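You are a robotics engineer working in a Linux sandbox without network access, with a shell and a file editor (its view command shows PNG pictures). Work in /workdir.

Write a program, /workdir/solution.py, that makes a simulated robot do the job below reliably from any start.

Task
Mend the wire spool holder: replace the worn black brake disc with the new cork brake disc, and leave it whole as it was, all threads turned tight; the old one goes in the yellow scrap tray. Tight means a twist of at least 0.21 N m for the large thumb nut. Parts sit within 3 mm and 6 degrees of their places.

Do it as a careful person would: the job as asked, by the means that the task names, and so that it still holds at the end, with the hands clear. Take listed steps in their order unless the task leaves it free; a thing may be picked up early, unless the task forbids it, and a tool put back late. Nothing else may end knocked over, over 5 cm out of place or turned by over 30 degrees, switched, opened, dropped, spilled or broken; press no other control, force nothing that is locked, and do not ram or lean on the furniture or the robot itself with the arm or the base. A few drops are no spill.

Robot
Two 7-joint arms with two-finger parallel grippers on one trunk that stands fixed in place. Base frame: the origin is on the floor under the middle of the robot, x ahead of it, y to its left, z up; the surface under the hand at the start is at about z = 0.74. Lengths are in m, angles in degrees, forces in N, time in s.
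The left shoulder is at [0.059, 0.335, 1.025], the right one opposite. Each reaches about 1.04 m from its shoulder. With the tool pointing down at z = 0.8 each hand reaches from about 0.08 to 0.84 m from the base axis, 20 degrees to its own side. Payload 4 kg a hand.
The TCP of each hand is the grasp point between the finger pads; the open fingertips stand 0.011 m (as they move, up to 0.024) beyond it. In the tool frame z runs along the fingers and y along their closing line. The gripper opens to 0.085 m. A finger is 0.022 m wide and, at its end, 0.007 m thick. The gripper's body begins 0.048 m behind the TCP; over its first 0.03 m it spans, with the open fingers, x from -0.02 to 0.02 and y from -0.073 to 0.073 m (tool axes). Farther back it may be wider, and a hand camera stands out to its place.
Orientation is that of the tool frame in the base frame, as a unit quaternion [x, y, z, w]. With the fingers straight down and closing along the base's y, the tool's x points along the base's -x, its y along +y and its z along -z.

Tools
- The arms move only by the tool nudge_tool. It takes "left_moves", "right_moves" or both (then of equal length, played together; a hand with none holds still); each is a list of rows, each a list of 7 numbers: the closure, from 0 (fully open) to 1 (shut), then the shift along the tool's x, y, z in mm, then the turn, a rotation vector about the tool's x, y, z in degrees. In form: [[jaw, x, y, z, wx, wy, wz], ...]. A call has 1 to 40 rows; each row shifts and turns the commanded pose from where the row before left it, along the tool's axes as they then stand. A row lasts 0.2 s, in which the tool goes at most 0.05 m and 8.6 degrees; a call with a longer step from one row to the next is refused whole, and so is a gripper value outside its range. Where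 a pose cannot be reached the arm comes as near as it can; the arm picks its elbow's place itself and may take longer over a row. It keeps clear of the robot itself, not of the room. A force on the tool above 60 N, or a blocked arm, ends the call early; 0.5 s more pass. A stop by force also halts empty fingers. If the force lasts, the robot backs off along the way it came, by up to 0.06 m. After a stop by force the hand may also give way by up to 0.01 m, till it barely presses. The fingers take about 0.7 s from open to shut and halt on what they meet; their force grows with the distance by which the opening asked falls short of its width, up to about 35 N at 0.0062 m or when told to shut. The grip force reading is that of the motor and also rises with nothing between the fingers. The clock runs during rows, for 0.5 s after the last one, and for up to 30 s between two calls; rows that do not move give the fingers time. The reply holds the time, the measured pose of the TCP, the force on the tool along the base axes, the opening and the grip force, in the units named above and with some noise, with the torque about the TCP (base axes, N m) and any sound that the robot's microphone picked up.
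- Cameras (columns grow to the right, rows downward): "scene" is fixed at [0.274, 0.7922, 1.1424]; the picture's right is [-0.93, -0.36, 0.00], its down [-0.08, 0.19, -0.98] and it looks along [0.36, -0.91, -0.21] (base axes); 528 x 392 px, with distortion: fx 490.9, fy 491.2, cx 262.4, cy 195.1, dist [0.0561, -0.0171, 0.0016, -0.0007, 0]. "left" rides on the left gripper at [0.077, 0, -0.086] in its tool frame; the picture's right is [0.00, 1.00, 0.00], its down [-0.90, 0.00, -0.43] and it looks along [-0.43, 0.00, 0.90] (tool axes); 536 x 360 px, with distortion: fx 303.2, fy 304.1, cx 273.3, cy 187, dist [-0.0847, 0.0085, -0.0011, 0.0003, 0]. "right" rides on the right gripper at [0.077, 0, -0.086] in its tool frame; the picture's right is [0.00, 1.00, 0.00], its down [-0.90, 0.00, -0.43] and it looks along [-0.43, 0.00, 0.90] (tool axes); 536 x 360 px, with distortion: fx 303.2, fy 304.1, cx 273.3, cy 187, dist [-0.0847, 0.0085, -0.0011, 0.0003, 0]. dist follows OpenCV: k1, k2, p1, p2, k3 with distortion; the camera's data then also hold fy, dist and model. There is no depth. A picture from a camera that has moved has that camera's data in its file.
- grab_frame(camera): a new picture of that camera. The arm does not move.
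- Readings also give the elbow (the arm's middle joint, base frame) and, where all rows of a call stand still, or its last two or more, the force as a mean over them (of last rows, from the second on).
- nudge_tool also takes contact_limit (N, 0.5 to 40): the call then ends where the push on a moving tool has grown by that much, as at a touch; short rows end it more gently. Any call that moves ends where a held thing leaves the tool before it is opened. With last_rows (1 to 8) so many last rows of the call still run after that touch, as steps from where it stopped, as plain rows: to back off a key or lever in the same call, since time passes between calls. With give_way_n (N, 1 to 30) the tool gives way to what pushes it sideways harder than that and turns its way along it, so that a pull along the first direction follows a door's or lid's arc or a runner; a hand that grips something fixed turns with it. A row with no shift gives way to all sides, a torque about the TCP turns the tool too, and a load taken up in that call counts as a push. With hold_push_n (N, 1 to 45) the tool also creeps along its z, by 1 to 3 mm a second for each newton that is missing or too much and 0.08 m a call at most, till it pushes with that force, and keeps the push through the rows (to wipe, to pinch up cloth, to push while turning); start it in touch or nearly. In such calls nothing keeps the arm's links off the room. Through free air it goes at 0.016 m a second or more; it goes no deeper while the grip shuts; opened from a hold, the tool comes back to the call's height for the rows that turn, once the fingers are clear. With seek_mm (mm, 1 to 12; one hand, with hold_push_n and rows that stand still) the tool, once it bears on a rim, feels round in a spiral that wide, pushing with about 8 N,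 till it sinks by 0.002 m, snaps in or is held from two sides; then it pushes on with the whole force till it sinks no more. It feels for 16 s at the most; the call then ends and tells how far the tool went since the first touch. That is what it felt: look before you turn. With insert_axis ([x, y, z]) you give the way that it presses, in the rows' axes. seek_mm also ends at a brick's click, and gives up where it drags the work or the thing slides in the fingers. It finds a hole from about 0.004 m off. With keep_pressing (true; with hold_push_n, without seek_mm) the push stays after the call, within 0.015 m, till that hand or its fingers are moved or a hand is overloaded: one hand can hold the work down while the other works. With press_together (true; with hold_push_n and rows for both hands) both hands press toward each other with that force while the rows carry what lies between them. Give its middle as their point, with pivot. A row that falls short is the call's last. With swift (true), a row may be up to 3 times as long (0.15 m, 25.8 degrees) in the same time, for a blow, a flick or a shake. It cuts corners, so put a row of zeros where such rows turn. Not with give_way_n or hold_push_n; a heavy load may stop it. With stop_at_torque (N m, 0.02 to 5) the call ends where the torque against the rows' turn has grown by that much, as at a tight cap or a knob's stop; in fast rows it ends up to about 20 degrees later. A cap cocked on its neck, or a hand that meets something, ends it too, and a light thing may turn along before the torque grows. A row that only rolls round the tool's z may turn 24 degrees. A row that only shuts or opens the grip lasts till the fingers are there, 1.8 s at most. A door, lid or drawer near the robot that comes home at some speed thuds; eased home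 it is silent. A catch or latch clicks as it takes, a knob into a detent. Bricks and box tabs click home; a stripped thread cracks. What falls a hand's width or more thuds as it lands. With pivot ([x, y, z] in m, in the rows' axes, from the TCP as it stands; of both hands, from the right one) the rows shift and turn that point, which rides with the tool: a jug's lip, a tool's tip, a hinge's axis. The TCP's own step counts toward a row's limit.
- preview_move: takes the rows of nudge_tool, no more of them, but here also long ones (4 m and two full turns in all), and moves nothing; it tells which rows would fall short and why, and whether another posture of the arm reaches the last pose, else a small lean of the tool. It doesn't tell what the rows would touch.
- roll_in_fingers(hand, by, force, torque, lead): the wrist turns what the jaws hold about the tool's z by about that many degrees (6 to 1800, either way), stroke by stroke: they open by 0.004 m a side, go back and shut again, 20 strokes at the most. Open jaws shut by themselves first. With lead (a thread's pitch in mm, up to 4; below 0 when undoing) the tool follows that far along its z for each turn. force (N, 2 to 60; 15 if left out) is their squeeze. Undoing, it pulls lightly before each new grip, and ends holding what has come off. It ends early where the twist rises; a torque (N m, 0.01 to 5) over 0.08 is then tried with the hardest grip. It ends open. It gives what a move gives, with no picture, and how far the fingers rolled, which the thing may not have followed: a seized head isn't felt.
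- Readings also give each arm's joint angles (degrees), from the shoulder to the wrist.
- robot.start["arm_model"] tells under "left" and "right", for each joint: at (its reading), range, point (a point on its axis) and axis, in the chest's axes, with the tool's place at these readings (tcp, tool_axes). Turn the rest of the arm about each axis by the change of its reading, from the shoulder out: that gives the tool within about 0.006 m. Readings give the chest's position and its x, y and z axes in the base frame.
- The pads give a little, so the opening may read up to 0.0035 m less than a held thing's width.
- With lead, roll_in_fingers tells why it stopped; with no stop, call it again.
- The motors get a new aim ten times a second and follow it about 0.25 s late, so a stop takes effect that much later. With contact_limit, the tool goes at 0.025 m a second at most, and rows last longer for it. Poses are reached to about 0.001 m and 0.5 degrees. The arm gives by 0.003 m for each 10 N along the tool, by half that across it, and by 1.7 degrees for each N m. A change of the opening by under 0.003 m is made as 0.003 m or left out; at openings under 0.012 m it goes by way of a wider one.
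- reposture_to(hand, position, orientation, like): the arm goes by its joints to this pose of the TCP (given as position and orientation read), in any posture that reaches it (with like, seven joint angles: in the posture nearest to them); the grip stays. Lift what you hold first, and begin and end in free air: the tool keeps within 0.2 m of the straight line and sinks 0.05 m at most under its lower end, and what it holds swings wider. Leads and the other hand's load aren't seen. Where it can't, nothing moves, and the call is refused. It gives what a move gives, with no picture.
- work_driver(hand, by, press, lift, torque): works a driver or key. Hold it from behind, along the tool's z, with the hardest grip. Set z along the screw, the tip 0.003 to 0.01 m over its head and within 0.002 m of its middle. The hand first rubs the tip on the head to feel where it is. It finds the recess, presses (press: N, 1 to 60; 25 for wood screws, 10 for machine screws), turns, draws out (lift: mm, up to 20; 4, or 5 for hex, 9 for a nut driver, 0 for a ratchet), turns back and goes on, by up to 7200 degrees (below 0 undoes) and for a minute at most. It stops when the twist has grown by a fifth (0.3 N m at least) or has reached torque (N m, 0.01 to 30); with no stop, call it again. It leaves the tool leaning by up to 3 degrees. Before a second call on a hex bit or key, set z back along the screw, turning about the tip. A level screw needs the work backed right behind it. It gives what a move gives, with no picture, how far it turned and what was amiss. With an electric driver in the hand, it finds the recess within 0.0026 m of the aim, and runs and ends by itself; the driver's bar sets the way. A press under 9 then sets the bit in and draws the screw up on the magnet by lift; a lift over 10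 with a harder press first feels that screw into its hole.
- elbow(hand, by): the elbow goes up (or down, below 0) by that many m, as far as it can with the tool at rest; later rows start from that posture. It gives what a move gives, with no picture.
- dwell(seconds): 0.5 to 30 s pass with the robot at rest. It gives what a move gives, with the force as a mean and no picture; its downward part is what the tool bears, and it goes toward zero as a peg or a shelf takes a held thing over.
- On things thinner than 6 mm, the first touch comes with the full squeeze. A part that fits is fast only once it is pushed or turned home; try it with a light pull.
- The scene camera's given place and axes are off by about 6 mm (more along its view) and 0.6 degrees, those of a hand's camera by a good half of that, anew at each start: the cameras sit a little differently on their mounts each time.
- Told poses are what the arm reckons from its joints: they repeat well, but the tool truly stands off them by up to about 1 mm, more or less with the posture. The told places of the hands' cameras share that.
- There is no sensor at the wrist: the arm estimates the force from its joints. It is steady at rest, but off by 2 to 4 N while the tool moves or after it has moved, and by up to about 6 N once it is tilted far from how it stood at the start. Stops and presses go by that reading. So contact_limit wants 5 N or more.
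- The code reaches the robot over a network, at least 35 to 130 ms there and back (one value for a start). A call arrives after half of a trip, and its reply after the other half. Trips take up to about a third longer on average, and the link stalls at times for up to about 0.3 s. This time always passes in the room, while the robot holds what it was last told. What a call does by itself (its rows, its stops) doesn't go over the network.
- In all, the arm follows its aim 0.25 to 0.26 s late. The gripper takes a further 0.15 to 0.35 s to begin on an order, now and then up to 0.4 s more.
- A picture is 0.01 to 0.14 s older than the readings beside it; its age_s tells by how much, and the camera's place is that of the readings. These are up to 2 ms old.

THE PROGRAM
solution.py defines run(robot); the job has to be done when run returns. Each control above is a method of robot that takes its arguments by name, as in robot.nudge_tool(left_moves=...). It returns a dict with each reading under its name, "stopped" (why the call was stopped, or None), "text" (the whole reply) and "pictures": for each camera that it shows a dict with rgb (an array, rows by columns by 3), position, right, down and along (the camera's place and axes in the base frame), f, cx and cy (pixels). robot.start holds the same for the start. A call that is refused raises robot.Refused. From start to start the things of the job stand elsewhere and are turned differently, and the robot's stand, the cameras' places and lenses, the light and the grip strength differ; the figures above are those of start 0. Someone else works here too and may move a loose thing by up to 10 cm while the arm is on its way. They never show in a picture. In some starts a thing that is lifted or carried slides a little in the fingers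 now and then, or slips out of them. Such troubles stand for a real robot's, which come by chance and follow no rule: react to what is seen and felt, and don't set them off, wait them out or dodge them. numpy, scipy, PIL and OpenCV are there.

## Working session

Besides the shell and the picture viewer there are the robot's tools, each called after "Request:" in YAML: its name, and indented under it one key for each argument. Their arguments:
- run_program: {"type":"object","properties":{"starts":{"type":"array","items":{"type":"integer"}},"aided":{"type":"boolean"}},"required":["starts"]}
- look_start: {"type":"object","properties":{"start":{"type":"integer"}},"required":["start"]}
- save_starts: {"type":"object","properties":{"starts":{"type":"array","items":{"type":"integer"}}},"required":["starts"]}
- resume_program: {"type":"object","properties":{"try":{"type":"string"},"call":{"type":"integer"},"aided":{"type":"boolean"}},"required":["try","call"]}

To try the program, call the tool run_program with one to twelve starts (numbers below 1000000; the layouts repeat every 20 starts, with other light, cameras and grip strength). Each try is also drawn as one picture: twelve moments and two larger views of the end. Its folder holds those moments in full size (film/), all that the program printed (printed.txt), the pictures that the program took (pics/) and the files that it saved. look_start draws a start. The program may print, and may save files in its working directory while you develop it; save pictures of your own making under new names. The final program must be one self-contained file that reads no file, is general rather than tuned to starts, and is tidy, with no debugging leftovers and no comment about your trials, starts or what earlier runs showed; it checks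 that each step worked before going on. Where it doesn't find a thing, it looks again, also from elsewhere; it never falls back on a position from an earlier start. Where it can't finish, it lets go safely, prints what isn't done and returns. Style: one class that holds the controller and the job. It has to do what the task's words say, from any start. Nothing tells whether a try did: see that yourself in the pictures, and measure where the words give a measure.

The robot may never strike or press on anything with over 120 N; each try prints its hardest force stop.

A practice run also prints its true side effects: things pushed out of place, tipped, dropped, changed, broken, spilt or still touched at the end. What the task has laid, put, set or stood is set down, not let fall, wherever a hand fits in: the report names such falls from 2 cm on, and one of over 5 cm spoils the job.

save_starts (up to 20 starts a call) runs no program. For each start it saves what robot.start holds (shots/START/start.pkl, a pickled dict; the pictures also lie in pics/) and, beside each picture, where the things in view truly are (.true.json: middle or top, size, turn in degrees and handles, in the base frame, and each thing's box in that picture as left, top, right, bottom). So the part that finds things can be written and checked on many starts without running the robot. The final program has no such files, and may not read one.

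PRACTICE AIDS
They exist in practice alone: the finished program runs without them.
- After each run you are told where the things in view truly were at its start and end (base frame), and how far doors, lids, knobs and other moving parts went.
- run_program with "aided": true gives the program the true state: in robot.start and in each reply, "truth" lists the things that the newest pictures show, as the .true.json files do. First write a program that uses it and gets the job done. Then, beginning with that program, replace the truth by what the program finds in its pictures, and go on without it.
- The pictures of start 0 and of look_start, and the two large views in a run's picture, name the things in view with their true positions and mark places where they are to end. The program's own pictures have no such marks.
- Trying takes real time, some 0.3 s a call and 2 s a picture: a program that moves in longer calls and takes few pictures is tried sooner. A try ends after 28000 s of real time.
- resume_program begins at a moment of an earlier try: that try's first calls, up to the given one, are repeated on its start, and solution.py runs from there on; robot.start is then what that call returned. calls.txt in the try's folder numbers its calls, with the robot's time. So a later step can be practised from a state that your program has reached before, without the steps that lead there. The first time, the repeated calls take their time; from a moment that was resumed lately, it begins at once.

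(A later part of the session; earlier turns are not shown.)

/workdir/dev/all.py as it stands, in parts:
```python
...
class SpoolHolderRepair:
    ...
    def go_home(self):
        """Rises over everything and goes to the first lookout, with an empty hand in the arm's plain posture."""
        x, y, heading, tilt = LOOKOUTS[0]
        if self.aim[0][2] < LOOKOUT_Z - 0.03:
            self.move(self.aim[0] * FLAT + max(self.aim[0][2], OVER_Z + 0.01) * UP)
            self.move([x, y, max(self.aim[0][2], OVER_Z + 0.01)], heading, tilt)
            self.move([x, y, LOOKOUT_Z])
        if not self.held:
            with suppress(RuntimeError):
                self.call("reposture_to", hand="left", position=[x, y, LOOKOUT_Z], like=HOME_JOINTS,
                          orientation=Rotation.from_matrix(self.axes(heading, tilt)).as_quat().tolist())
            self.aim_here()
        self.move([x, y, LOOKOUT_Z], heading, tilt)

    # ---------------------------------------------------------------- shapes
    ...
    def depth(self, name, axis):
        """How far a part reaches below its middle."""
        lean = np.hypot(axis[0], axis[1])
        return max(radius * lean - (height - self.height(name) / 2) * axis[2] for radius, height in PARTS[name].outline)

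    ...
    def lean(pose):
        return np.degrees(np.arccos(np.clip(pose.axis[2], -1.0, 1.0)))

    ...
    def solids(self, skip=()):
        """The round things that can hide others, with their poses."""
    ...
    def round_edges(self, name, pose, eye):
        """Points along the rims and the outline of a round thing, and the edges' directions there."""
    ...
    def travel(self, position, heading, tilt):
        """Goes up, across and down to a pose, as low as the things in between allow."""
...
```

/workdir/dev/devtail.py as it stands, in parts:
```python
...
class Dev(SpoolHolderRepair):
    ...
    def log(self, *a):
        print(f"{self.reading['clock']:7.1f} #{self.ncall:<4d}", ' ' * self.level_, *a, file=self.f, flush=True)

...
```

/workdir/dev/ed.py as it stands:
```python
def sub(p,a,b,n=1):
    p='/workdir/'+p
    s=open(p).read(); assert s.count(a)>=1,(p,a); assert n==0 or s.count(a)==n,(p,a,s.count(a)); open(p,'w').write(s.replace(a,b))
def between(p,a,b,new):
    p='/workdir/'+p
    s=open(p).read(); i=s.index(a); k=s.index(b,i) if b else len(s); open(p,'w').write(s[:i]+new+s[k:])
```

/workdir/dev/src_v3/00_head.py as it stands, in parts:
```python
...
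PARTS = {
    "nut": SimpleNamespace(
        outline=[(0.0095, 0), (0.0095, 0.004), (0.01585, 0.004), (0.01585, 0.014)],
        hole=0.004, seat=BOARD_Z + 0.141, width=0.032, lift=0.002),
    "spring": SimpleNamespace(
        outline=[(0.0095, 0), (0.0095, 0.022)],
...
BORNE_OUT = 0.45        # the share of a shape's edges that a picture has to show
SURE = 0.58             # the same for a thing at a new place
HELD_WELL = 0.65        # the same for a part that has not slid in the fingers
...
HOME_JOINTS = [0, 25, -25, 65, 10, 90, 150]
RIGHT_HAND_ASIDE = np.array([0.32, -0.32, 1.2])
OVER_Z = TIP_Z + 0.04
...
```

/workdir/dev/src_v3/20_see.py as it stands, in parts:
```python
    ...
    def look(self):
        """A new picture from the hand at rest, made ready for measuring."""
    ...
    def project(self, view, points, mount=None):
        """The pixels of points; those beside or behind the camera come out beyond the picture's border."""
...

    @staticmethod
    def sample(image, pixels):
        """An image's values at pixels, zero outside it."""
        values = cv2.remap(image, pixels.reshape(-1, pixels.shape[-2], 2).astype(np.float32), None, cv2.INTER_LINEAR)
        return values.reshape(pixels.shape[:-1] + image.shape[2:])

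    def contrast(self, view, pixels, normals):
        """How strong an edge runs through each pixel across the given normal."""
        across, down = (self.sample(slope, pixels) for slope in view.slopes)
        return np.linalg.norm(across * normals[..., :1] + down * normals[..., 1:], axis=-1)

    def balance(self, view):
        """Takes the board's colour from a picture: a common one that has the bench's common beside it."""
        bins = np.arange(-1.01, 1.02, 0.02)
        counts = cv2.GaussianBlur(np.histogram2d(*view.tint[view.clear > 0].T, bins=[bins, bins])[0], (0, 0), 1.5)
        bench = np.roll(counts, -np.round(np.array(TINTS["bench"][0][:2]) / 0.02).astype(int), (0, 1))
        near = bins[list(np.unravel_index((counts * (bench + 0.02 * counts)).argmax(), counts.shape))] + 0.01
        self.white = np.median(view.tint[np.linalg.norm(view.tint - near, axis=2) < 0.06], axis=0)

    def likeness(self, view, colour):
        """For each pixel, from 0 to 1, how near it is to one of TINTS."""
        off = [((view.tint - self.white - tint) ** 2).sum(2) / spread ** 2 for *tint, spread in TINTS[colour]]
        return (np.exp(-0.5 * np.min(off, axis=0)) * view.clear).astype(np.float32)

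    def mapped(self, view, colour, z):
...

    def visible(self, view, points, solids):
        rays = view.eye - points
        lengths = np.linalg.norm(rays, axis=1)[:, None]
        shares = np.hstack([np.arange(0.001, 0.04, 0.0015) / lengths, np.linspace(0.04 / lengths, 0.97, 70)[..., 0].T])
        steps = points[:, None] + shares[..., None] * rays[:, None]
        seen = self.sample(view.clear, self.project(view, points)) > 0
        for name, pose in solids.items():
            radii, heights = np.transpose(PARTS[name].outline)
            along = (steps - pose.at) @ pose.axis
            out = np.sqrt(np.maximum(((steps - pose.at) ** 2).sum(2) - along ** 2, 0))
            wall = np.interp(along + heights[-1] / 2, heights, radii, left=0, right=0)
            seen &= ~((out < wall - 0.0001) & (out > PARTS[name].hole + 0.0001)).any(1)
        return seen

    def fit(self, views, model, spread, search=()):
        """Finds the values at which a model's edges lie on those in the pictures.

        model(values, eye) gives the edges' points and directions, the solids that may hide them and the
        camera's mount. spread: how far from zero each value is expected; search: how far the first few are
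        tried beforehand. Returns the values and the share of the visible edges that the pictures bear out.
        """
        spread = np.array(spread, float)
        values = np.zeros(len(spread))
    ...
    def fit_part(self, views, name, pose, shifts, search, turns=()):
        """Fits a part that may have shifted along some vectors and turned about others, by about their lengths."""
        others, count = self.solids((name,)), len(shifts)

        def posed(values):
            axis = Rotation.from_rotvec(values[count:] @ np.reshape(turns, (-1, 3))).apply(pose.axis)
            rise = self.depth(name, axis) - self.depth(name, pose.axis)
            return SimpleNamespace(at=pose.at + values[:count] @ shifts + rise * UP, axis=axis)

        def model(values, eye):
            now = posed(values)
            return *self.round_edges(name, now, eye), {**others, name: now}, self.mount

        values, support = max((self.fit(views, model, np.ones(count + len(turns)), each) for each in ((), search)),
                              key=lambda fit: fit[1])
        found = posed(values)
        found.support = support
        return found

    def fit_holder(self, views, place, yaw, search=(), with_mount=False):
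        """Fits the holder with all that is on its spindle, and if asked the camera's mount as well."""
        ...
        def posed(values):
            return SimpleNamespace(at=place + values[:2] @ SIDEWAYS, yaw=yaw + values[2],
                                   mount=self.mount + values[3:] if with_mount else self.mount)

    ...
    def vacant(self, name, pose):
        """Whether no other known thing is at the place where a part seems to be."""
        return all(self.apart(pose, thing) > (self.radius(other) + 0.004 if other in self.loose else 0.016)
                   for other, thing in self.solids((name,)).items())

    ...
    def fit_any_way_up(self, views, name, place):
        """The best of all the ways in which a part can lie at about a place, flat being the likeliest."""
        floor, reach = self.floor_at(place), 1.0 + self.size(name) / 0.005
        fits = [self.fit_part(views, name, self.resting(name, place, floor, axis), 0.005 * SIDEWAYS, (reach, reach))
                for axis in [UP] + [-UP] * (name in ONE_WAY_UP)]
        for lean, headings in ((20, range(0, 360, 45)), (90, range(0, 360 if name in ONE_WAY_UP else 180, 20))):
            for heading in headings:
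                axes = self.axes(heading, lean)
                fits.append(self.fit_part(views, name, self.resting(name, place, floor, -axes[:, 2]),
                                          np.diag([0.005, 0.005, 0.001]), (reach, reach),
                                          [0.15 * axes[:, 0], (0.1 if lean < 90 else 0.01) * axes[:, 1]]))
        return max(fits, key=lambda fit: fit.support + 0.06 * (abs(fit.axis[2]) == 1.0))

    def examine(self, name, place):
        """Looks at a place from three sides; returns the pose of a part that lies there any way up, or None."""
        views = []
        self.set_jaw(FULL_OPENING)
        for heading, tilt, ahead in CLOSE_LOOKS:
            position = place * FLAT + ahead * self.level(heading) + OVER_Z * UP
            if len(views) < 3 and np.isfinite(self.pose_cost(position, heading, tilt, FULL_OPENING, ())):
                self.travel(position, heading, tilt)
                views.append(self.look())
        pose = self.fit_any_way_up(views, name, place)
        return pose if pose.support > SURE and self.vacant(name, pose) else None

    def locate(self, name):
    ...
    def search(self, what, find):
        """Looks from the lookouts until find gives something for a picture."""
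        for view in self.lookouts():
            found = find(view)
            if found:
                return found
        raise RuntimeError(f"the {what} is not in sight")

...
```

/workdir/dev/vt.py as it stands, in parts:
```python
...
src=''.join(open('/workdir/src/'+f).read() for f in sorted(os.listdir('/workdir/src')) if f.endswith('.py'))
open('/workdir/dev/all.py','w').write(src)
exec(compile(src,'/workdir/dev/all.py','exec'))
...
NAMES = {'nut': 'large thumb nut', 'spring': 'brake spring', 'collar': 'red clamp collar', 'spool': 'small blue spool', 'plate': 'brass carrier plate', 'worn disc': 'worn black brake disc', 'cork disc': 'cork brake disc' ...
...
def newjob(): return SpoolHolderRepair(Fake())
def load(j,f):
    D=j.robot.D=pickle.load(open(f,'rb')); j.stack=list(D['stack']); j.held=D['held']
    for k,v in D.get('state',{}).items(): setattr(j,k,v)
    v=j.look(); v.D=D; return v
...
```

```bash
cd /workdir; cat > /tmp/e5.py <<'EOF'
import sys; sys.path.insert(0,'/workdir/dev')
from ed import *
between('src/20_see.py','    def visible(self, view, points, solids):','    def fit(self','''    @staticmethod
    def unhidden(eye, points, solids):
        rays = eye - points
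        lengths = np.linalg.norm(rays, axis=1)[:, None]
        shares = np.hstack([np.arange(0.001, 0.04, 0.0015) / lengths, np.linspace(0.04 / lengths, 0.97, 70)[..., 0].T])
        steps = points[:, None] + shares[..., None] * rays[:, None]
        seen = np.ones(len(points), bool)
        for name, pose in solids.items():
            radii, heights = np.transpose(PARTS[name].outline)
            along = (steps - pose.at) @ pose.axis
            out = np.sqrt(np.maximum(((steps - pose.at) ** 2).sum(2) - along ** 2, 0))
            wall = np.interp(along + heights[-1] / 2, heights, radii, left=0, right=0)
            seen &= ~((out < wall - 0.0001) & (out > PARTS[name].hole + 0.0001)).any(1)
        return seen

    def visible(self, view, points, solids):
        return (self.sample(view.clear, self.project(view, points)) > 0) & self.unhidden(view.eye, points, solids)

    def exposure(self, view, name, pose):
        """How much of a part's near side is in a picture and not behind other things, from 0 to 1."""
        points = self.round_edges(name, pose, view.eye)[0]
        return self.visible(view, points[self.unhidden(view.eye, points, {name: pose})], self.solids((name,))).mean()

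''')
sub('src/20_see.py','''        found = posed(values)
        found.support = support
        return found

    def fit_holder(''','''        found = posed(values)
        found.support = support * min(1.0, np.mean([self.exposure(view, name, found) for view in views]) / 0.5)
        return found

    def fit_holder(''')
sub('src/20_see.py','''        return max(fits, key=lambda fit: fit.support + 0.06 * (abs(fit.axis[2]) == 1.0))
''','''        return max((fit for fit in fits if fit.at[2] - self.depth(name, fit.axis) > floor - 0.0028),
                   key=lambda fit: fit.support + 0.06 * (abs(fit.axis[2]) == 1.0))
''')
sub('src/20_see.py','''                self.travel(position, heading, tilt)
                views.append(self.look())
        pose = self.fit_any_way_up(views, name, place)
        return pose if pose.support > SURE and self.vacant(name, pose) else None
''','''                with suppress(RuntimeError):
                    self.travel(position, heading, tilt)
                    views.append(self.look())
        pose = views and self.fit_any_way_up(views, name, place)
        return pose if pose and pose.support > SURE and self.vacant(name, pose) else None
''')
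sub('src/00_head.py','SURE = 0.58 ','SURE = 0.52 ')
sub('src/00_head.py','[0.32, -0.32, 1.2]','[0.22, -0.34, 1.28]')
EOF
python /tmp/e5.py; cat > /tmp/t.py <<'EOF'
import sys; sys.path.insert(0,'/workdir/dev')
from vt import *
import re
j=newjob()
for run in sys.argv[1:]:
    L=open(f'runs/{run}/log.txt').read().split('\n'); looks=[]; cur=None
    for l in L:
        m=re.search(r'> examine (.*?) \[(.*?)\]',l)
        if m: cur=(m[1],np.array(m[2].split(),float)); looks=[]
        m=re.search(r'LOOK (\d+)',l)
        if m and cur: looks.append(int(m[1]))
        m=re.search(r'< fit_any_way_up.*support=([\d.]+)',l)
        if m and cur:
            vs=[load(j,glob.glob(f'runs/{run}/p{n:03d}_*')[0]) for n in looks]
            if vs:
                p=j.fit_any_way_up(vs,*cur); t=vs[-1].D['truth'][NAMES[cur[0]]]
                e=np.linalg.norm(p.at-t['centre'])*1000
                print(run,cur[0],len(vs),'old',m[1],'new %.2f'%p.support,'TRUE' if e<8 else 'false','err %.0f'%e,'lean %.0f'%j.lean(p),t['tilt'],flush=True)
            cur=None
EOF
(timeout 550 python /tmp/t.py 034_start75 > /tmp/fp1.txt 2>&1 &
timeout 550 python /tmp/t.py 034_start65 034_start63 034_start73 034_start72 028_start42 > /tmp/fp2.txt 2>&1; wait); cat /tmp/fp1.txt /tmp/fp2.txt
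```

```text
034_start75 spool 3 old 0.7473 new 0.75 TRUE err 1 lean 0 0
034_start75 spring 3 old 0 new 0.00 false err 169 lean 0 90
034_start75 spring 2 old 0 new 0.00 false err 286 lean 0 90
034_start75 spring 3 old 0 new 0.00 false err 186 lean 0 90
034_start75 spring 3 old 0.3659 new 0.31 false err 207 lean 90 90
034_start75 spring 2 old 0 new 0.00 false err 325 lean 0 90
034_start75 spring 3 old 0.1709 new 0.18 false err 239 lean 90 90
034_start75 spring 2 old 0 new 0.00 false err 279 lean 0 90
034_start75 spring 3 old 0.5876 new 0.60 TRUE err 1 lean 90 90
034_start75 spring 3 old 0.6081 new 0.61 TRUE err 1 lean 90 90
034_start75 spring 3 old 0.5541 new 0.55 TRUE err 1 lean 0 180
034_start75 spring 3 old 0.5507 new 0.55 TRUE err 1 lean 0 180
034_start75 spring 3 old 0.4118 new 0.10 false err 184 lean 90 180
034_start75 spring 2 old 0 new 0.00 false err 290 lean 0 180
034_start75 spring 3 old 0.1667 new 0.17 false err 125 lean 20 180
034_start75 spring 3 old 0.1554 new 0.11 false err 171 lean 0 180
034_start75 spring 3 old 0 new 0.00 false err 186 lean 0 180
034_start75 spring 3 old 1 new 0.19 false err 209 lean 90 180
034_start75 spring 3 old 0.5 new 0.00 false err 213 lean 0 180
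034_start75 spring 3 old 0.9444 new 0.21 false err 188 lean 90 180
034_start75 spring 2 old 0 new 0.00 false err 290 lean 0 180
034_start75 spring 3 old 0.5203 new 0.53 TRUE err 1 lean 0 180
034_start75 spring 3 old 0.9375 new 0.15 false err 187 lean 90 180
034_start75 spring 3 old 0 new 0.00 false err 187 lean 0 180
034_start75 spring 3 old 0.6667 new 0.10 false err 181 lean 90 180
034_start75 spring 2 old 0 new 0.00 false err 288 lean 0 180
034_start75 spring 3 old 0.5593 new 0.56 TRUE err 1 lean 0 180
034_start75 spring 3 old 1 new 0.31 false err 182 lean 90 180
034_start75 spring 3 old 0.85 new 0.25 false err 182 lean 90 180
034_start75 spring 2 old 0 new 0.00 false err 289 lean 0 180
034_start75 spring 3 old 0.5932 new 0.59 TRUE err 1 lean 0 180
034_start65 nut 3 old 0.8008 new 0.72 TRUE err 0 lean 180 180
034_start65 spring 3 old 0.7839 new 0.78 TRUE err 1 lean 90 90
034_start65 spring 3 old 0.5405 new 0.55 TRUE err 1 lean 0 180
034_start65 spring 3 old 0.6339 new 0.62 TRUE err 1 lean 0 180
034_start65 nut 3 old 0.7656 new 0.69 TRUE err 0 lean 180 180
034_start65 nut 3 old 0.6734 new 0.67 TRUE err 1 lean 180 180
034_start65 nut 3 old 0.7125 new 0.71 TRUE err 0 lean 180 180
034_start65 nut 3 old 0.6997 new 0.70 TRUE err 1 lean 180 180
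034_start65 nut 3 old 0.8392 new 0.84 TRUE err 1 lean 0 0
034_start65 nut 3 old 0.8353 new 0.84 TRUE err 1 lean 0 0
034_start63 spool 3 old 0.814 new 0.81 TRUE err 2 lean 0 0
034_start63 nut 3 old 0.7741 new 0.77 TRUE err 1 lean 90 90
034_start63 nut 3 old 0.7801 new 0.77 TRUE err 1 lean 90 90
034_start63 nut 3 old 0.7549 new 0.80 TRUE err 1 lean 9 180
034_start63 nut 3 old 0.8041 new 0.80 TRUE err 2 lean 180 180
034_start63 nut 3 old 0.8117 new 0.81 TRUE err 1 lean 180 180
034_start63 nut 3 old 0.8422 new 0.84 TRUE err 1 lean 180 180
034_start63 nut 3 old 0.9373 new 0.94 TRUE err 1 lean 0 0
034_start63 nut 3 old 0.9453 new 0.95 TRUE err 1 lean 0 0
034_start73 spool 3 old 0.8395 new 0.84 TRUE err 2 lean 90 90
034_start73 cork disc 3 old 0.9463 new 0.95 TRUE err 2 lean 0 0
034_start73 spool 3 old 0.8112 new 0.81 TRUE err 2 lean 0 0
034_start72 plate 3 old 0.8882 new 0.89 TRUE err 1 lean 0 0
034_start72 cork disc 3 old 0.9552 new 0.96 TRUE err 1 lean 0 0
028_start42 cork disc 3 old 0.9352 new 0.94 TRUE err 1 lean 34 34
028_start42 nut 3 old 0.7817 new 0.78 TRUE err 1 lean 180 180
028_start42 spring 3 old 0.6886 new 0.69 TRUE err 1 lean 90 90
028_start42 cork disc 3 old 0.9672 new 0.97 TRUE err 1 lean 0 0
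028_start42 spring 3 old 0.7872 new 0.78 TRUE err 1 lean 0 0
028_start42 spring 2 old 0.6094 new 0.61 false err 395 lean 23 0
028_start42 spring 1 old 0.48 new 0.54 false err 417 lean 90 0
028_start42 spring 3 old 0.2468 new 0.24 false err 307 lean 90 0
028_start42 spring 3 old 0.7027 new 0.70 TRUE err 1 lean 0 0
028_start42 nut 3 old 0.8814 new 0.88 TRUE err 1 lean 0 0
```

```bash
cd /workdir; ls; ls dev src; awk 'length>120 {print FILENAME": "FNR}' src/*.py; wc -l src/*.py; cat dev/build.sh
```

```text
all.py
dev
pics
runs
shots
solution.py
src
start0
v
dev:
all.py
base.py
build.sh
cal.pkl
col.py
colplot.py
colstat.py
devtail.py
drop.py
drop2.py
e1.py
e2.py
e3.py
e4.py
e5.py
e6.py
e7.py
ed.py
final_v1.py
final_v2.py
fp.py
fp2.py
hand.py
job1.py
js.py
mkres.py
mos.py
plan8.py
plan_test.py
pm.py
r1.py
r2.py
r3.py
res.py
short.py
src_before_fix
src_v3
tail.py
th.py
th2.py
th3.py
top.py
twist.py
twist2.py
v1.py
v2.py
v3.py
v4.py
v5.py
vt.py

src:
00_head.py
10_arm.py
15_shapes.py
20_see.py
30_plan.py
40_hand.py
50_job.py
  129 src/00_head.py
  161 src/10_arm.py
  155 src/15_shapes.py
  348 src/20_see.py
  151 src/30_plan.py
  368 src/40_hand.py
  185 src/50_job.py
 1497 total
#!/bin/bash
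cd /workdir
if [ "$1" = final ]; then cat src/*.py > solution.py; else cat src/*.py dev/devtail.py $2 > solution.py; fi
python -c "import ast,sys; ast.parse(open('solution.py').read())" && wc -l solution.py
```

```bash
cd /workdir; cat src/00_head.py src/10_arm.py src/15_shapes.py
```

```text
"""Replace the worn brake disc of a wire spool holder.

The left arm undoes the thumb nut, lays the parts of the stack out on the board, puts the worn disc
in the scrap tray, builds the stack up again on the cork disc and tightens the nut. All places come
from the left hand's camera, by fitting the known shapes to the edges in its pictures.

Lengths are in m and angles in degrees. The tool's orientation is a heading (where the camera's side
of the hand faces, about the base's z) and a tilt (how far the fingers lean that way from straight down).
"""
from contextlib import suppress
from types import SimpleNamespace

import cv2
import numpy as np
from scipy.spatial.transform import Rotation

UP = np.array([0.0, 0.0, 1.0])
FLAT = np.array([1.0, 1.0, 0.0])
SIDEWAYS = np.eye(3)[:2]

# The workplace.
BENCH_Z = 0.740
BOARD_Z = BENCH_Z + 0.012
TRAY_HALF = np.array([0.06, 0.05])
TRAY_FLOOR_Z = BOARD_Z + 0.004
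TRAY_RIM_Z = BOARD_Z + 0.024
FOOT_HALF = np.array([0.0748, 0.0646])
FOOT_Z = BOARD_Z + 0.020
FOOT_BEVEL = 0.003
POST_AT = np.array([0.060, 0.050])
POST_Z = BOARD_Z + 0.115
SHOULDER_Z = BOARD_Z + 0.135
TIP_Z = BOARD_Z + 0.158
PITCH = 0.00125
THREAD_TURNS = 6.0
TWISTS = (0.35, 0.30)       # N m, asked in turn until the nut bears one
LAST_TWIST = 0.45           # N m, asked after that, since the arm only estimates the twist

# Round things. outline: (radius, height) from the underside up; seat: the underside's height on the
# holder; width: what the fingers close on; lift: the least height of the fingers over the underside.
PARTS = {
    "nut": SimpleNamespace(
        outline=[(0.0095, 0), (0.0095, 0.004), (0.01585, 0.004), (0.01585, 0.014)],
        hole=0.004, seat=BOARD_Z + 0.141, width=0.032, lift=0.002),
    "spring": SimpleNamespace(
        outline=[(0.0095, 0), (0.0095, 0.022)],
        hole=0.0078, seat=BOARD_Z + 0.119, width=0.019, lift=0.002),
    "collar": SimpleNamespace(
        outline=[(0.0189, 0), (0.0189, 0.0085), (0.010, 0.014)],
        hole=0.0054, seat=BOARD_Z + 0.105, width=0.038, lift=0.001),
    "spool": SimpleNamespace(
        outline=[(0.0269, 0), (0.0269, 0.004), (0.025, 0.004), (0.025, 0.048), (0.0269, 0.048), (0.0269, 0.052)],
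        hole=0.0054, seat=BOARD_Z + 0.053, width=0.054, lift=0.002),
    "plate": SimpleNamespace(
        outline=[(0.027, 0), (0.027, 0.009)],
        hole=0.0054, seat=BOARD_Z + 0.044, width=0.054, lift=0.001),
    "worn disc": SimpleNamespace(
        outline=[(0.0249, 0), (0.0249, 0.008)],
        hole=0.0054, seat=BOARD_Z + 0.036, width=0.050, lift=0.001),
    "cork disc": SimpleNamespace(
        outline=[(0.0249, 0), (0.0249, 0.008)],
        hole=0.0054, seat=BOARD_Z + 0.036, width=0.050, lift=0.001),
    "spindle": SimpleNamespace(
        outline=[(0.018, 0), (0.018, 0.016), (0.005, 0.016), (0.005, 0.114),
                 (0.004, 0.115), (0.004, 0.137), (0.0029, 0.138)],
        hole=0, seat=FOOT_Z),
    "post": SimpleNamespace(outline=[(0.0025, 0), (0.0025, 0.075)], hole=0, seat=FOOT_Z),
}
MENDED = ["cork disc", "plate", "spool", "collar", "spring", "nut"]
ONE_WAY_UP = ("nut", "collar")

# Colours as log(red / green) and log(blue / green), less those of the board, and how much they vary.
BRASS = [(0.08, -0.52, 0.1), (-0.03, -0.35, 0.1), (-0.1, -0.18, 0.06)]      # from dull to gleaming
TINTS = {
    "board": [(0.0, 0.0, 0.05)], "bench": [(-0.33, 0.02, 0.08)], "foot": [(-0.17, 0.24, 0.06)],
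    "tray": [(0.17, -0.98, 0.2)], "nut": BRASS, "spring": [(-0.05, 0.14, 0.06)],
    "collar": [(0.9, 0.1, 0.25)], "spool": [(-0.42, 0.69, 0.2)], "plate": BRASS,
    "worn disc": [(-0.04, 0.15, 0.07)], "cork disc": [(0.33, -0.45, 0.12)],
}
CELL = 0.002
GRID = np.stack(np.meshgrid(np.arange(0.15, 1.0, CELL), np.arange(-0.55, 0.8, CELL), [0.0]), -1)[:, :, 0]
EDGE = 0.03             # the least contrast that counts as an edge
BORNE_OUT = 0.45        # the share of a shape's edges that a picture has to show
SURE = 0.52             # the same for a thing at a new place
HELD_WELL = 0.65        # the same for a part that has not slid in the fingers
STRAY = 0.13            # how far from its last place a part is looked for in a single picture

# The hand.
FULL_OPENING = 0.0855
PAD_HALF = 0.011
KNUCKLE = np.array([[x, y, z] for x in (-0.02, 0.02) for y, z in ((0.06, -0.065), (0.008, -0.08))])
PLAY = 0.012            # how much wider than a part the fingers open round it
SLANT = 55.0            # the tilt at which the spindle passes in front of the hand and its camera
TRAY_TILTS = (42.0, 35.0, 28.0)     # the tilts at which the fingers' links clear the tray's rim
TILTS = (-45.0, 65.0)   # the tilts at which the hand clears the board
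HEADINGS = np.arange(-180.0, 91.0, 10.0)
HOME_HEADING = -90.0
STROKE = (-170.0, 110.0)
HOME_JOINTS = [0, 25, -25, 65, 10, 90, 150]
RIGHT_HAND_ASIDE = np.array([0.22, -0.34, 1.28])
OVER_Z = TIP_Z + 0.04
LOOKOUT_Z = 1.09
LOOKOUTS = [                        # x, y, heading, tilt
    (0.48, 0.18, -180.0, 0.0), (0.36, 0.05, -180.0, 0.0), (0.5, -0.05, -150.0, -10.0), (0.48, 0.45, -150.0, 0.0),
    (0.55, 0.3, -90.0, 25.0), (0.6, 0.1, -90.0, 10.0), (0.62, 0.12, 0.0, 35.0)]
CLOSE_LOOKS = [                     # heading, tilt, and how far past the place the TCP stands
    (-170.0, 0.0, 0.06), (-60.0, 0.0, 0.06), (50.0, 0.0, 0.06), (-5.0, 0.0, 0.06), (-115.0, 0.0, 0.06),
    (10.0, 35.0, -0.07), (-45.0, 35.0, -0.07), (-100.0, 35.0, -0.07)]
STILL = [0.0] * 6
MOST_SETBACKS = 12


class SpoolHolderRepair:
    """The controller of the arms and the job. A step that does not work raises RuntimeError."""

    def __init__(self, robot):
        self.robot = robot
        self.reading = dict(robot.start)
        self.aim = self.pose()
        self.heading, self.tilt, self.jaw = -180.0, 0.0, 0.0
        self.mount = np.zeros(6)        # how far the camera sits from its told place: shift and turn
        self.white = None               # the board's colour in this light
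        self.holder = self.board = self.tray = None
        self.stack = ["worn disc"] + MENDED[1:]
        self.loose = {}                 # the parts off the spindle, as last seen
        self.fallen = set()             # those of them that may lie anywhere and any way up
        self.held = None                # the part in the fingers, in the tool's frame
        self.tight = False
        self.favoured = HOME_HEADING    # the heading to work at where there is a choice

    # ---------------------------------------------------------------- the arm

    @staticmethod
    def level(heading):
        return np.array([np.cos(np.radians(heading)), np.sin(np.radians(heading)), 0.0])

    @staticmethod
    def heading_of(way, near=-30.0):
        return near + (np.degrees(np.arctan2(way[1], way[0])) - near + 180.0) % 360.0 - 180.0

    def axes(self, heading, tilt):
        ahead, lean = self.level(heading), np.radians(tilt)
        x = ahead * np.cos(lean) + UP * np.sin(lean)
        z = ahead * np.sin(lean) - UP * np.cos(lean)
        return np.column_stack([x, np.cross(z, x), z])

    def call(self, control, **arguments):
        try:
            reply = getattr(self.robot, control)(**arguments)
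        except self.robot.Refused as refusal:
            raise RuntimeError(f"{control} was refused: {refusal}") from refusal
        self.reading.update(reply)
        lost = "left the tool" in (reply.get("stopped") or "")
        if self.held and (lost or self.opening < PARTS[self.held.name].width - 0.007):
            name, pose, self.held = self.held.name, self.in_hand(), None
            self.aim_here()
            self.miss(name, pose.at, f"the {name} slipped out of the fingers")
        return reply

    def pose(self, hand="left"):
        return (np.array(self.reading[hand + "_position"], float),
                Rotation.from_quat(self.reading[hand + "_orientation"]).as_matrix())

    @property
    def opening(self):
        return self.reading["left_gripper_width"]

    @staticmethod
    def rows_between(start, end, jaw):
        shift = end[0] - start[0]
        spin = Rotation.from_matrix(start[1].T @ end[1]).as_rotvec()
        count = int(max(1, np.ceil(np.linalg.norm(shift) / 0.045), np.ceil(np.degrees(np.linalg.norm(spin)) / 8.0)))
        rows = []
        for i in range(count):
            now = start[1] @ Rotation.from_rotvec(spin * i / count).as_matrix()
            rows.append([float(v) for v in (jaw, *(now.T @ shift * 1000 / count), *np.degrees(spin / count))])
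        return rows

    def play(self, rows, hand="left", **options):
        """Plays rows of any number; returns why they were stopped, or None."""
        for first in range(0, len(rows), 40):
            stopped = self.call("nudge_tool", **{hand + "_moves": rows[first:first + 40]}, **options)["stopped"]
            if stopped:
                return stopped
        return None

    def move(self, position, heading=None, tilt=None, step=0.035, **options):
        """Moves in a straight line; returns whether the tool got there."""
        heading = self.heading if heading is None else heading
        tilt = self.tilt if tilt is None else tilt
        start, position = self.aim[0], np.array(position, float)
        if np.linalg.norm(self.pose()[0] - start) > 0.0015:
            start = self.pose()[0]
        count = int(max(1, np.ceil(np.linalg.norm(position - start) / step),
                        np.ceil(np.hypot(heading - self.heading, tilt - self.tilt) / 7.5)))
        rows, last = [], (start, self.aim[1])
        for share in np.arange(1, count + 1) / count:
            now = (start + share * (position - start),
                   self.axes(self.heading + share * (heading - self.heading), self.tilt + share * (tilt - self.tilt)))
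            rows += self.rows_between(last, now, self.jaw)
            last = now
        stopped = self.play(rows, **options)
        self.aim, self.heading, self.tilt = last, heading, tilt
        if stopped or np.linalg.norm(self.pose()[0] - position) > 0.006 or self.askew() > 4.0:
            self.aim_here()
            return False
        return True

    def askew(self):
        return np.degrees(Rotation.from_matrix(self.pose()[1].T @ self.aim[1]).magnitude())

    def aim_here(self):
        """Takes the measured pose for the commanded one, as the robot does after a stop."""
        self.aim = self.pose()
        axes = self.aim[1]
        self.heading = self.heading_of(np.cross(UP, axes[:, 1]), near=-30.0 - self.reading["left_joint angles"][6])
        self.tilt = np.degrees(np.arctan2(axes[:, 2] @ self.level(self.heading), -axes[2, 2]))

    def settle(self, lever=(0.0, 0.0, 0.0)):
        """Corrects what the arm is short of its aim, judged at a point given in the tool's frame."""
        goal = self.aim[0] + self.aim[1] @ lever
        for _ in range(4):
            position, axes = self.pose()
            short, askew = goal - position - axes @ lever, self.askew() > 0.7
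            if np.linalg.norm(short * [1.0, 1.0, 0.6]) < 0.0004 and not askew:
                return
            end = self.aim if askew else (position + 0.8 * short, axes)
            if self.play(self.rows_between((position, axes), end, self.jaw) + [[self.jaw] + STILL]):
                self.aim_here()
                return

    def feel(self, rise, limit=7.0):
        """Moves slowly straight up or down until something pushes back; returns how far the tool went."""
        line, before = (self.aim, self.heading, self.tilt), self.pose()[0][2]
        if not self.move(self.aim[0] + rise * UP, step=0.005, contact_limit=limit):
            (start, axes), here = line[0], self.aim[0]
            if np.linalg.norm((here - start) * FLAT) < 0.003:
                self.aim, self.heading, self.tilt = (start * FLAT + here[2] * UP, axes), *line[1:]
        return abs(self.pose()[0][2] - before)

    def creep_to(self, z, limit=7.0):
        """Moves slowly up or down to a height that should be free to reach."""
        for _ in range(2):
            self.feel(z - self.aim[0][2], limit)
            if abs(self.pose()[0][2] - z) < 0.003:
                return
        raise RuntimeError("something is in the hand's way")

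    def set_jaw(self, opening):
        self.jaw = float(np.clip(1.0 - opening / FULL_OPENING, 0.0, 1.0))

    def open_to(self, opening):
        self.set_jaw(opening)
        self.play([[self.jaw] + STILL])

    def roll(self, heading, pitch=0.0):
        """Turns the upright tool quickly about its own axis, along a thread; returns by how much it turned."""
        before, count = self.heading, int(abs(heading - self.heading) / 23.0) + 1
        rise = pitch * (heading - before) / 360
        row = [self.jaw, 0.0, 0.0, float(-1000 * rise / count), 0.0, 0.0, float((before - heading) / count)]
        stopped = self.play([row] * count + [[self.jaw] + STILL])
        turned = self.aim[1] @ Rotation.from_euler("z", before - heading, degrees=True).as_matrix()
        self.aim, self.heading = (self.aim[0] + rise * UP, turned), heading
        if stopped or self.askew() > 4.0:
            self.aim_here()
        return abs(self.heading - before)

    def raise_elbow(self):
        """Keeps the elbow high, where it is clear of the bench and leaves the wrist its whole range."""
        if abs(self.reading["left_joint angles"][2]) > 25.0:
            self.call("elbow", hand="left", by=0.3)

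    def tangled(self):
        """Whether the shoulder or the wrist has turned over, which leaves its joints little range."""
        joints = self.reading["left_joint angles"]
        return min(joints[1], joints[5]) < 0 or max(abs(joints[0]), abs(joints[4])) > 110.0

    def go_home(self):
        """Rises over everything and goes to the first lookout, with an empty hand in the arm's plain posture."""
        x, y, heading, tilt = LOOKOUTS[0]
        if self.aim[0][2] < LOOKOUT_Z - 0.03:
            self.move(self.aim[0] * FLAT + max(self.aim[0][2], OVER_Z + 0.01) * UP)
            self.move([x, y, max(self.aim[0][2], OVER_Z + 0.01)], heading, tilt)
            self.move([x, y, LOOKOUT_Z])
        if not self.held:
            with suppress(RuntimeError):
                self.call("reposture_to", hand="left", position=[x, y, LOOKOUT_Z], like=HOME_JOINTS,
                          orientation=Rotation.from_matrix(self.axes(heading, tilt)).as_quat().tolist())
            self.aim_here()
        self.move([x, y, LOOKOUT_Z], heading, tilt)

    # ---------------------------------------------------------------- shapes

    @staticmethod
    def height(name):
        return PARTS[name].outline[-1][1]

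    @staticmethod
    def radius(name):
        return max(radius for radius, _ in PARTS[name].outline)

    def size(self, name):
        return max(self.radius(name), self.height(name) / 2)

    def depth(self, name, axis):
        """How far a part reaches below its middle."""
        lean = np.hypot(axis[0], axis[1])
        return max(radius * lean - (height - self.height(name) / 2) * axis[2] for radius, height in PARTS[name].outline)

    def resting(self, name, place, floor, axis=UP):
        """The pose, a middle and an axis, of a part that rests on a floor."""
        return SimpleNamespace(at=place * FLAT + (floor + self.depth(name, axis)) * UP, axis=axis)

    def seated(self, name):
        return self.resting(name, self.holder.at, PARTS[name].seat)

    def in_hand(self):
        position, axes = self.pose()
        return SimpleNamespace(at=position + axes @ self.held.at, axis=axes @ self.held.axis)

    @staticmethod
    def apart(first, second):
        return np.linalg.norm((first.at - second.at) * FLAT)

    @staticmethod
    def lean(pose):
        return np.degrees(np.arccos(np.clip(pose.axis[2], -1.0, 1.0)))

    def nod(self, axis, heading):
        """How far an axis leans towards a heading, which is by how much more a hand has to tilt to right it."""
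        return np.degrees(np.arctan2(axis @ self.level(heading), axis[2]))

    def local(self, frame, points):
        ahead = self.level(frame.yaw)
        return (points - frame.at) @ np.column_stack([ahead, np.cross(UP, ahead)])

    def world(self, frame, spots):
        ahead = self.level(frame.yaw)
        return frame.at + np.asarray(spots) @ np.array([ahead, np.cross(UP, ahead)])

    def within(self, frame, half, point):
        return (np.abs(self.local(frame, point)) < half).all()

    def floor_at(self, point):
        for frame, half, z in ((self.holder, FOOT_HALF, FOOT_Z), (self.tray, TRAY_HALF, TRAY_FLOOR_Z),
                               (self.board, self.board.half, BOARD_Z)):
            if frame and self.within(frame, half, point):
                return z
        return BENCH_Z

    def behind_board(self, points):
        return self.local(self.board, points)[..., 1] - self.board.half[1]

    @staticmethod
    def circle(axis, count):
        """Unit vectors all round an axis."""
        first = np.cross(axis, [1.0, 0.0, 0.0] if abs(axis[0]) < 0.7 else [0.0, 1.0, 0.0])
        first /= np.linalg.norm(first)
        turns = np.linspace(0, 2 * np.pi, count, endpoint=False)[:, None]
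        return np.cos(turns) * first + np.sin(turns) * np.cross(axis, first)

    def part_points(self, name, pose):
        ring, underside = self.circle(pose.axis, 12), pose.at - self.height(name) / 2 * pose.axis
        return np.vstack([underside + height * pose.axis + radius * ring for radius, height in PARTS[name].outline])

    @staticmethod
    def block(xs, ys, zs):
        return np.stack(np.meshgrid(xs, ys, zs), -1).reshape(-1, 3)

    @staticmethod
    def tip(opening):
        """How far the fingertips stand beyond the TCP."""
        return np.interp(opening, [0.018, 0.03, 0.04, 0.05, 0.06, 0.07, 0.085],
                         [0.0241, 0.0234, 0.0224, 0.0211, 0.019, 0.0163, 0.0111])

    def finger_points(self, opening):
        """Points over one finger and its links, in the tool's frame."""
        tip, half = self.tip(opening), opening / 2
        return np.vstack([
            self.block([-PAD_HALF, 0, PAD_HALF], [half, half + 0.008], tip - np.linspace(0, 0.036, 4)),
            *[self.block([-0.0135, 0, 0.0135], half + 0.013 + out, tip - 0.03 - out)
              for out in np.linspace(0, 0.018, 5)],
            self.block([-0.0195, 0, 0.0195], [half + 0.002, half + 0.013], [tip - 0.04, tip - 0.055])])

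    def hand_points(self, opening):
        """Points over the fingers, the gripper, its camera and the wrist, in the tool's frame."""
        finger, knuckle, ring = self.finger_points(opening), max(opening / 2 + 0.03, 0.06), self.circle(UP, 18)
        return np.vstack([
            finger, finger * [1, -1, 1],
            self.block([-0.02, 0, 0.02], np.linspace(-knuckle, knuckle, 11), np.linspace(-0.05, -0.096, 5)),
            self.block([-0.055, -0.04], np.linspace(-0.022, 0.022, 4), np.linspace(-0.085, -0.12, 4)),
            self.block([0.07, 0.085, 0.1], np.linspace(-0.022, 0.022, 4), [-0.085, -0.11]),
            self.block([0.06, 0.09], np.linspace(-0.045, 0.045, 7), [-0.15, -0.19]),
            *[radius * ring + z * UP for radius, z in np.linspace((0.039, -0.1), (0.052, -0.36), 14)]])

    def on_foot(self, holder):
        things = {name: self.resting(name, holder.at, PARTS[name].seat) for name in ["spindle"] + self.stack}
        things["post"] = self.resting("post", self.world(holder, POST_AT), FOOT_Z)
        return things

    def solids(self, skip=()):
        """The round things that can hide others, with their poses."""
        things = {name: pose for name, pose in self.loose.items() if name not in self.fallen}
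        if self.holder:
            things.update(self.on_foot(self.holder))
        if self.held:
            things[self.held.name] = self.in_hand()
        return {name: pose for name, pose in things.items() if name not in skip}

    def round_edges(self, name, pose, eye):
        """Points along the rims and the outline of a round thing, and the edges' directions there."""
        part, middle = PARTS[name], self.height(name) / 2
        points, ways = [], []
        for radius, height in part.outline + [(part.hole, 0), (part.hole, 2 * middle)] * (part.hole > 0):
            ring = self.circle(pose.axis, int(16 + 1500 * radius))
            points.append(pose.at + (height - middle) * pose.axis + radius * ring)
            ways.append(np.cross(pose.axis, ring))
        towards = eye - pose.at - ((eye - pose.at) @ pose.axis) * pose.axis
        distance = np.linalg.norm(towards) + 1e-9
        for (radius, low), (upper, high) in zip(part.outline, part.outline[1:]):
            if radius == upper and high - low > 0.012:
                heights = np.arange(low + 0.003, high - 0.002, 0.002)[:, None]
                cosine = min(radius / distance, 1.0)
                for sine in np.sqrt(1 - cosine ** 2) * np.array([1, -1]):
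                    out = radius * (cosine * towards + sine * np.cross(pose.axis, towards)) / distance
                    points.append(pose.at + (heights - middle) * pose.axis + out)
                    ways.append(np.tile(pose.axis, (len(heights), 1)))
        return np.vstack(points), np.vstack(ways)

    def box_edges(self, frame, half, top, eye):
        """The same for the outline of a flat box on the board."""
        corners = self.world(frame, half * [[1, 1], [-1, 1], [-1, -1], [1, -1], [1, 1]])
        shares, points, ways = np.linspace(0.07, 0.93, 30)[:, None], [], []
        for start, end in zip(corners, corners[1:]):
            way = (end - start) / np.linalg.norm(end - start)
            z = BOARD_Z if np.cross(way, UP) @ (eye - start) > 0 else top
            points.append(start + shares * (end - start) + z * UP)
            ways.append(np.tile(way, (len(shares), 1)))
        return np.vstack(points), np.vstack(ways)

    def holder_edges(self, holder, eye):
        """The same for the holder: its foot and all that stands on it."""
        edges = [self.box_edges(holder, FOOT_HALF, FOOT_Z - FOOT_BEVEL, eye)]
        edges += [self.round_edges(name, pose, eye) for name, pose in self.on_foot(holder).items()]
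        return tuple(np.vstack(column) for column in zip(*edges))
```

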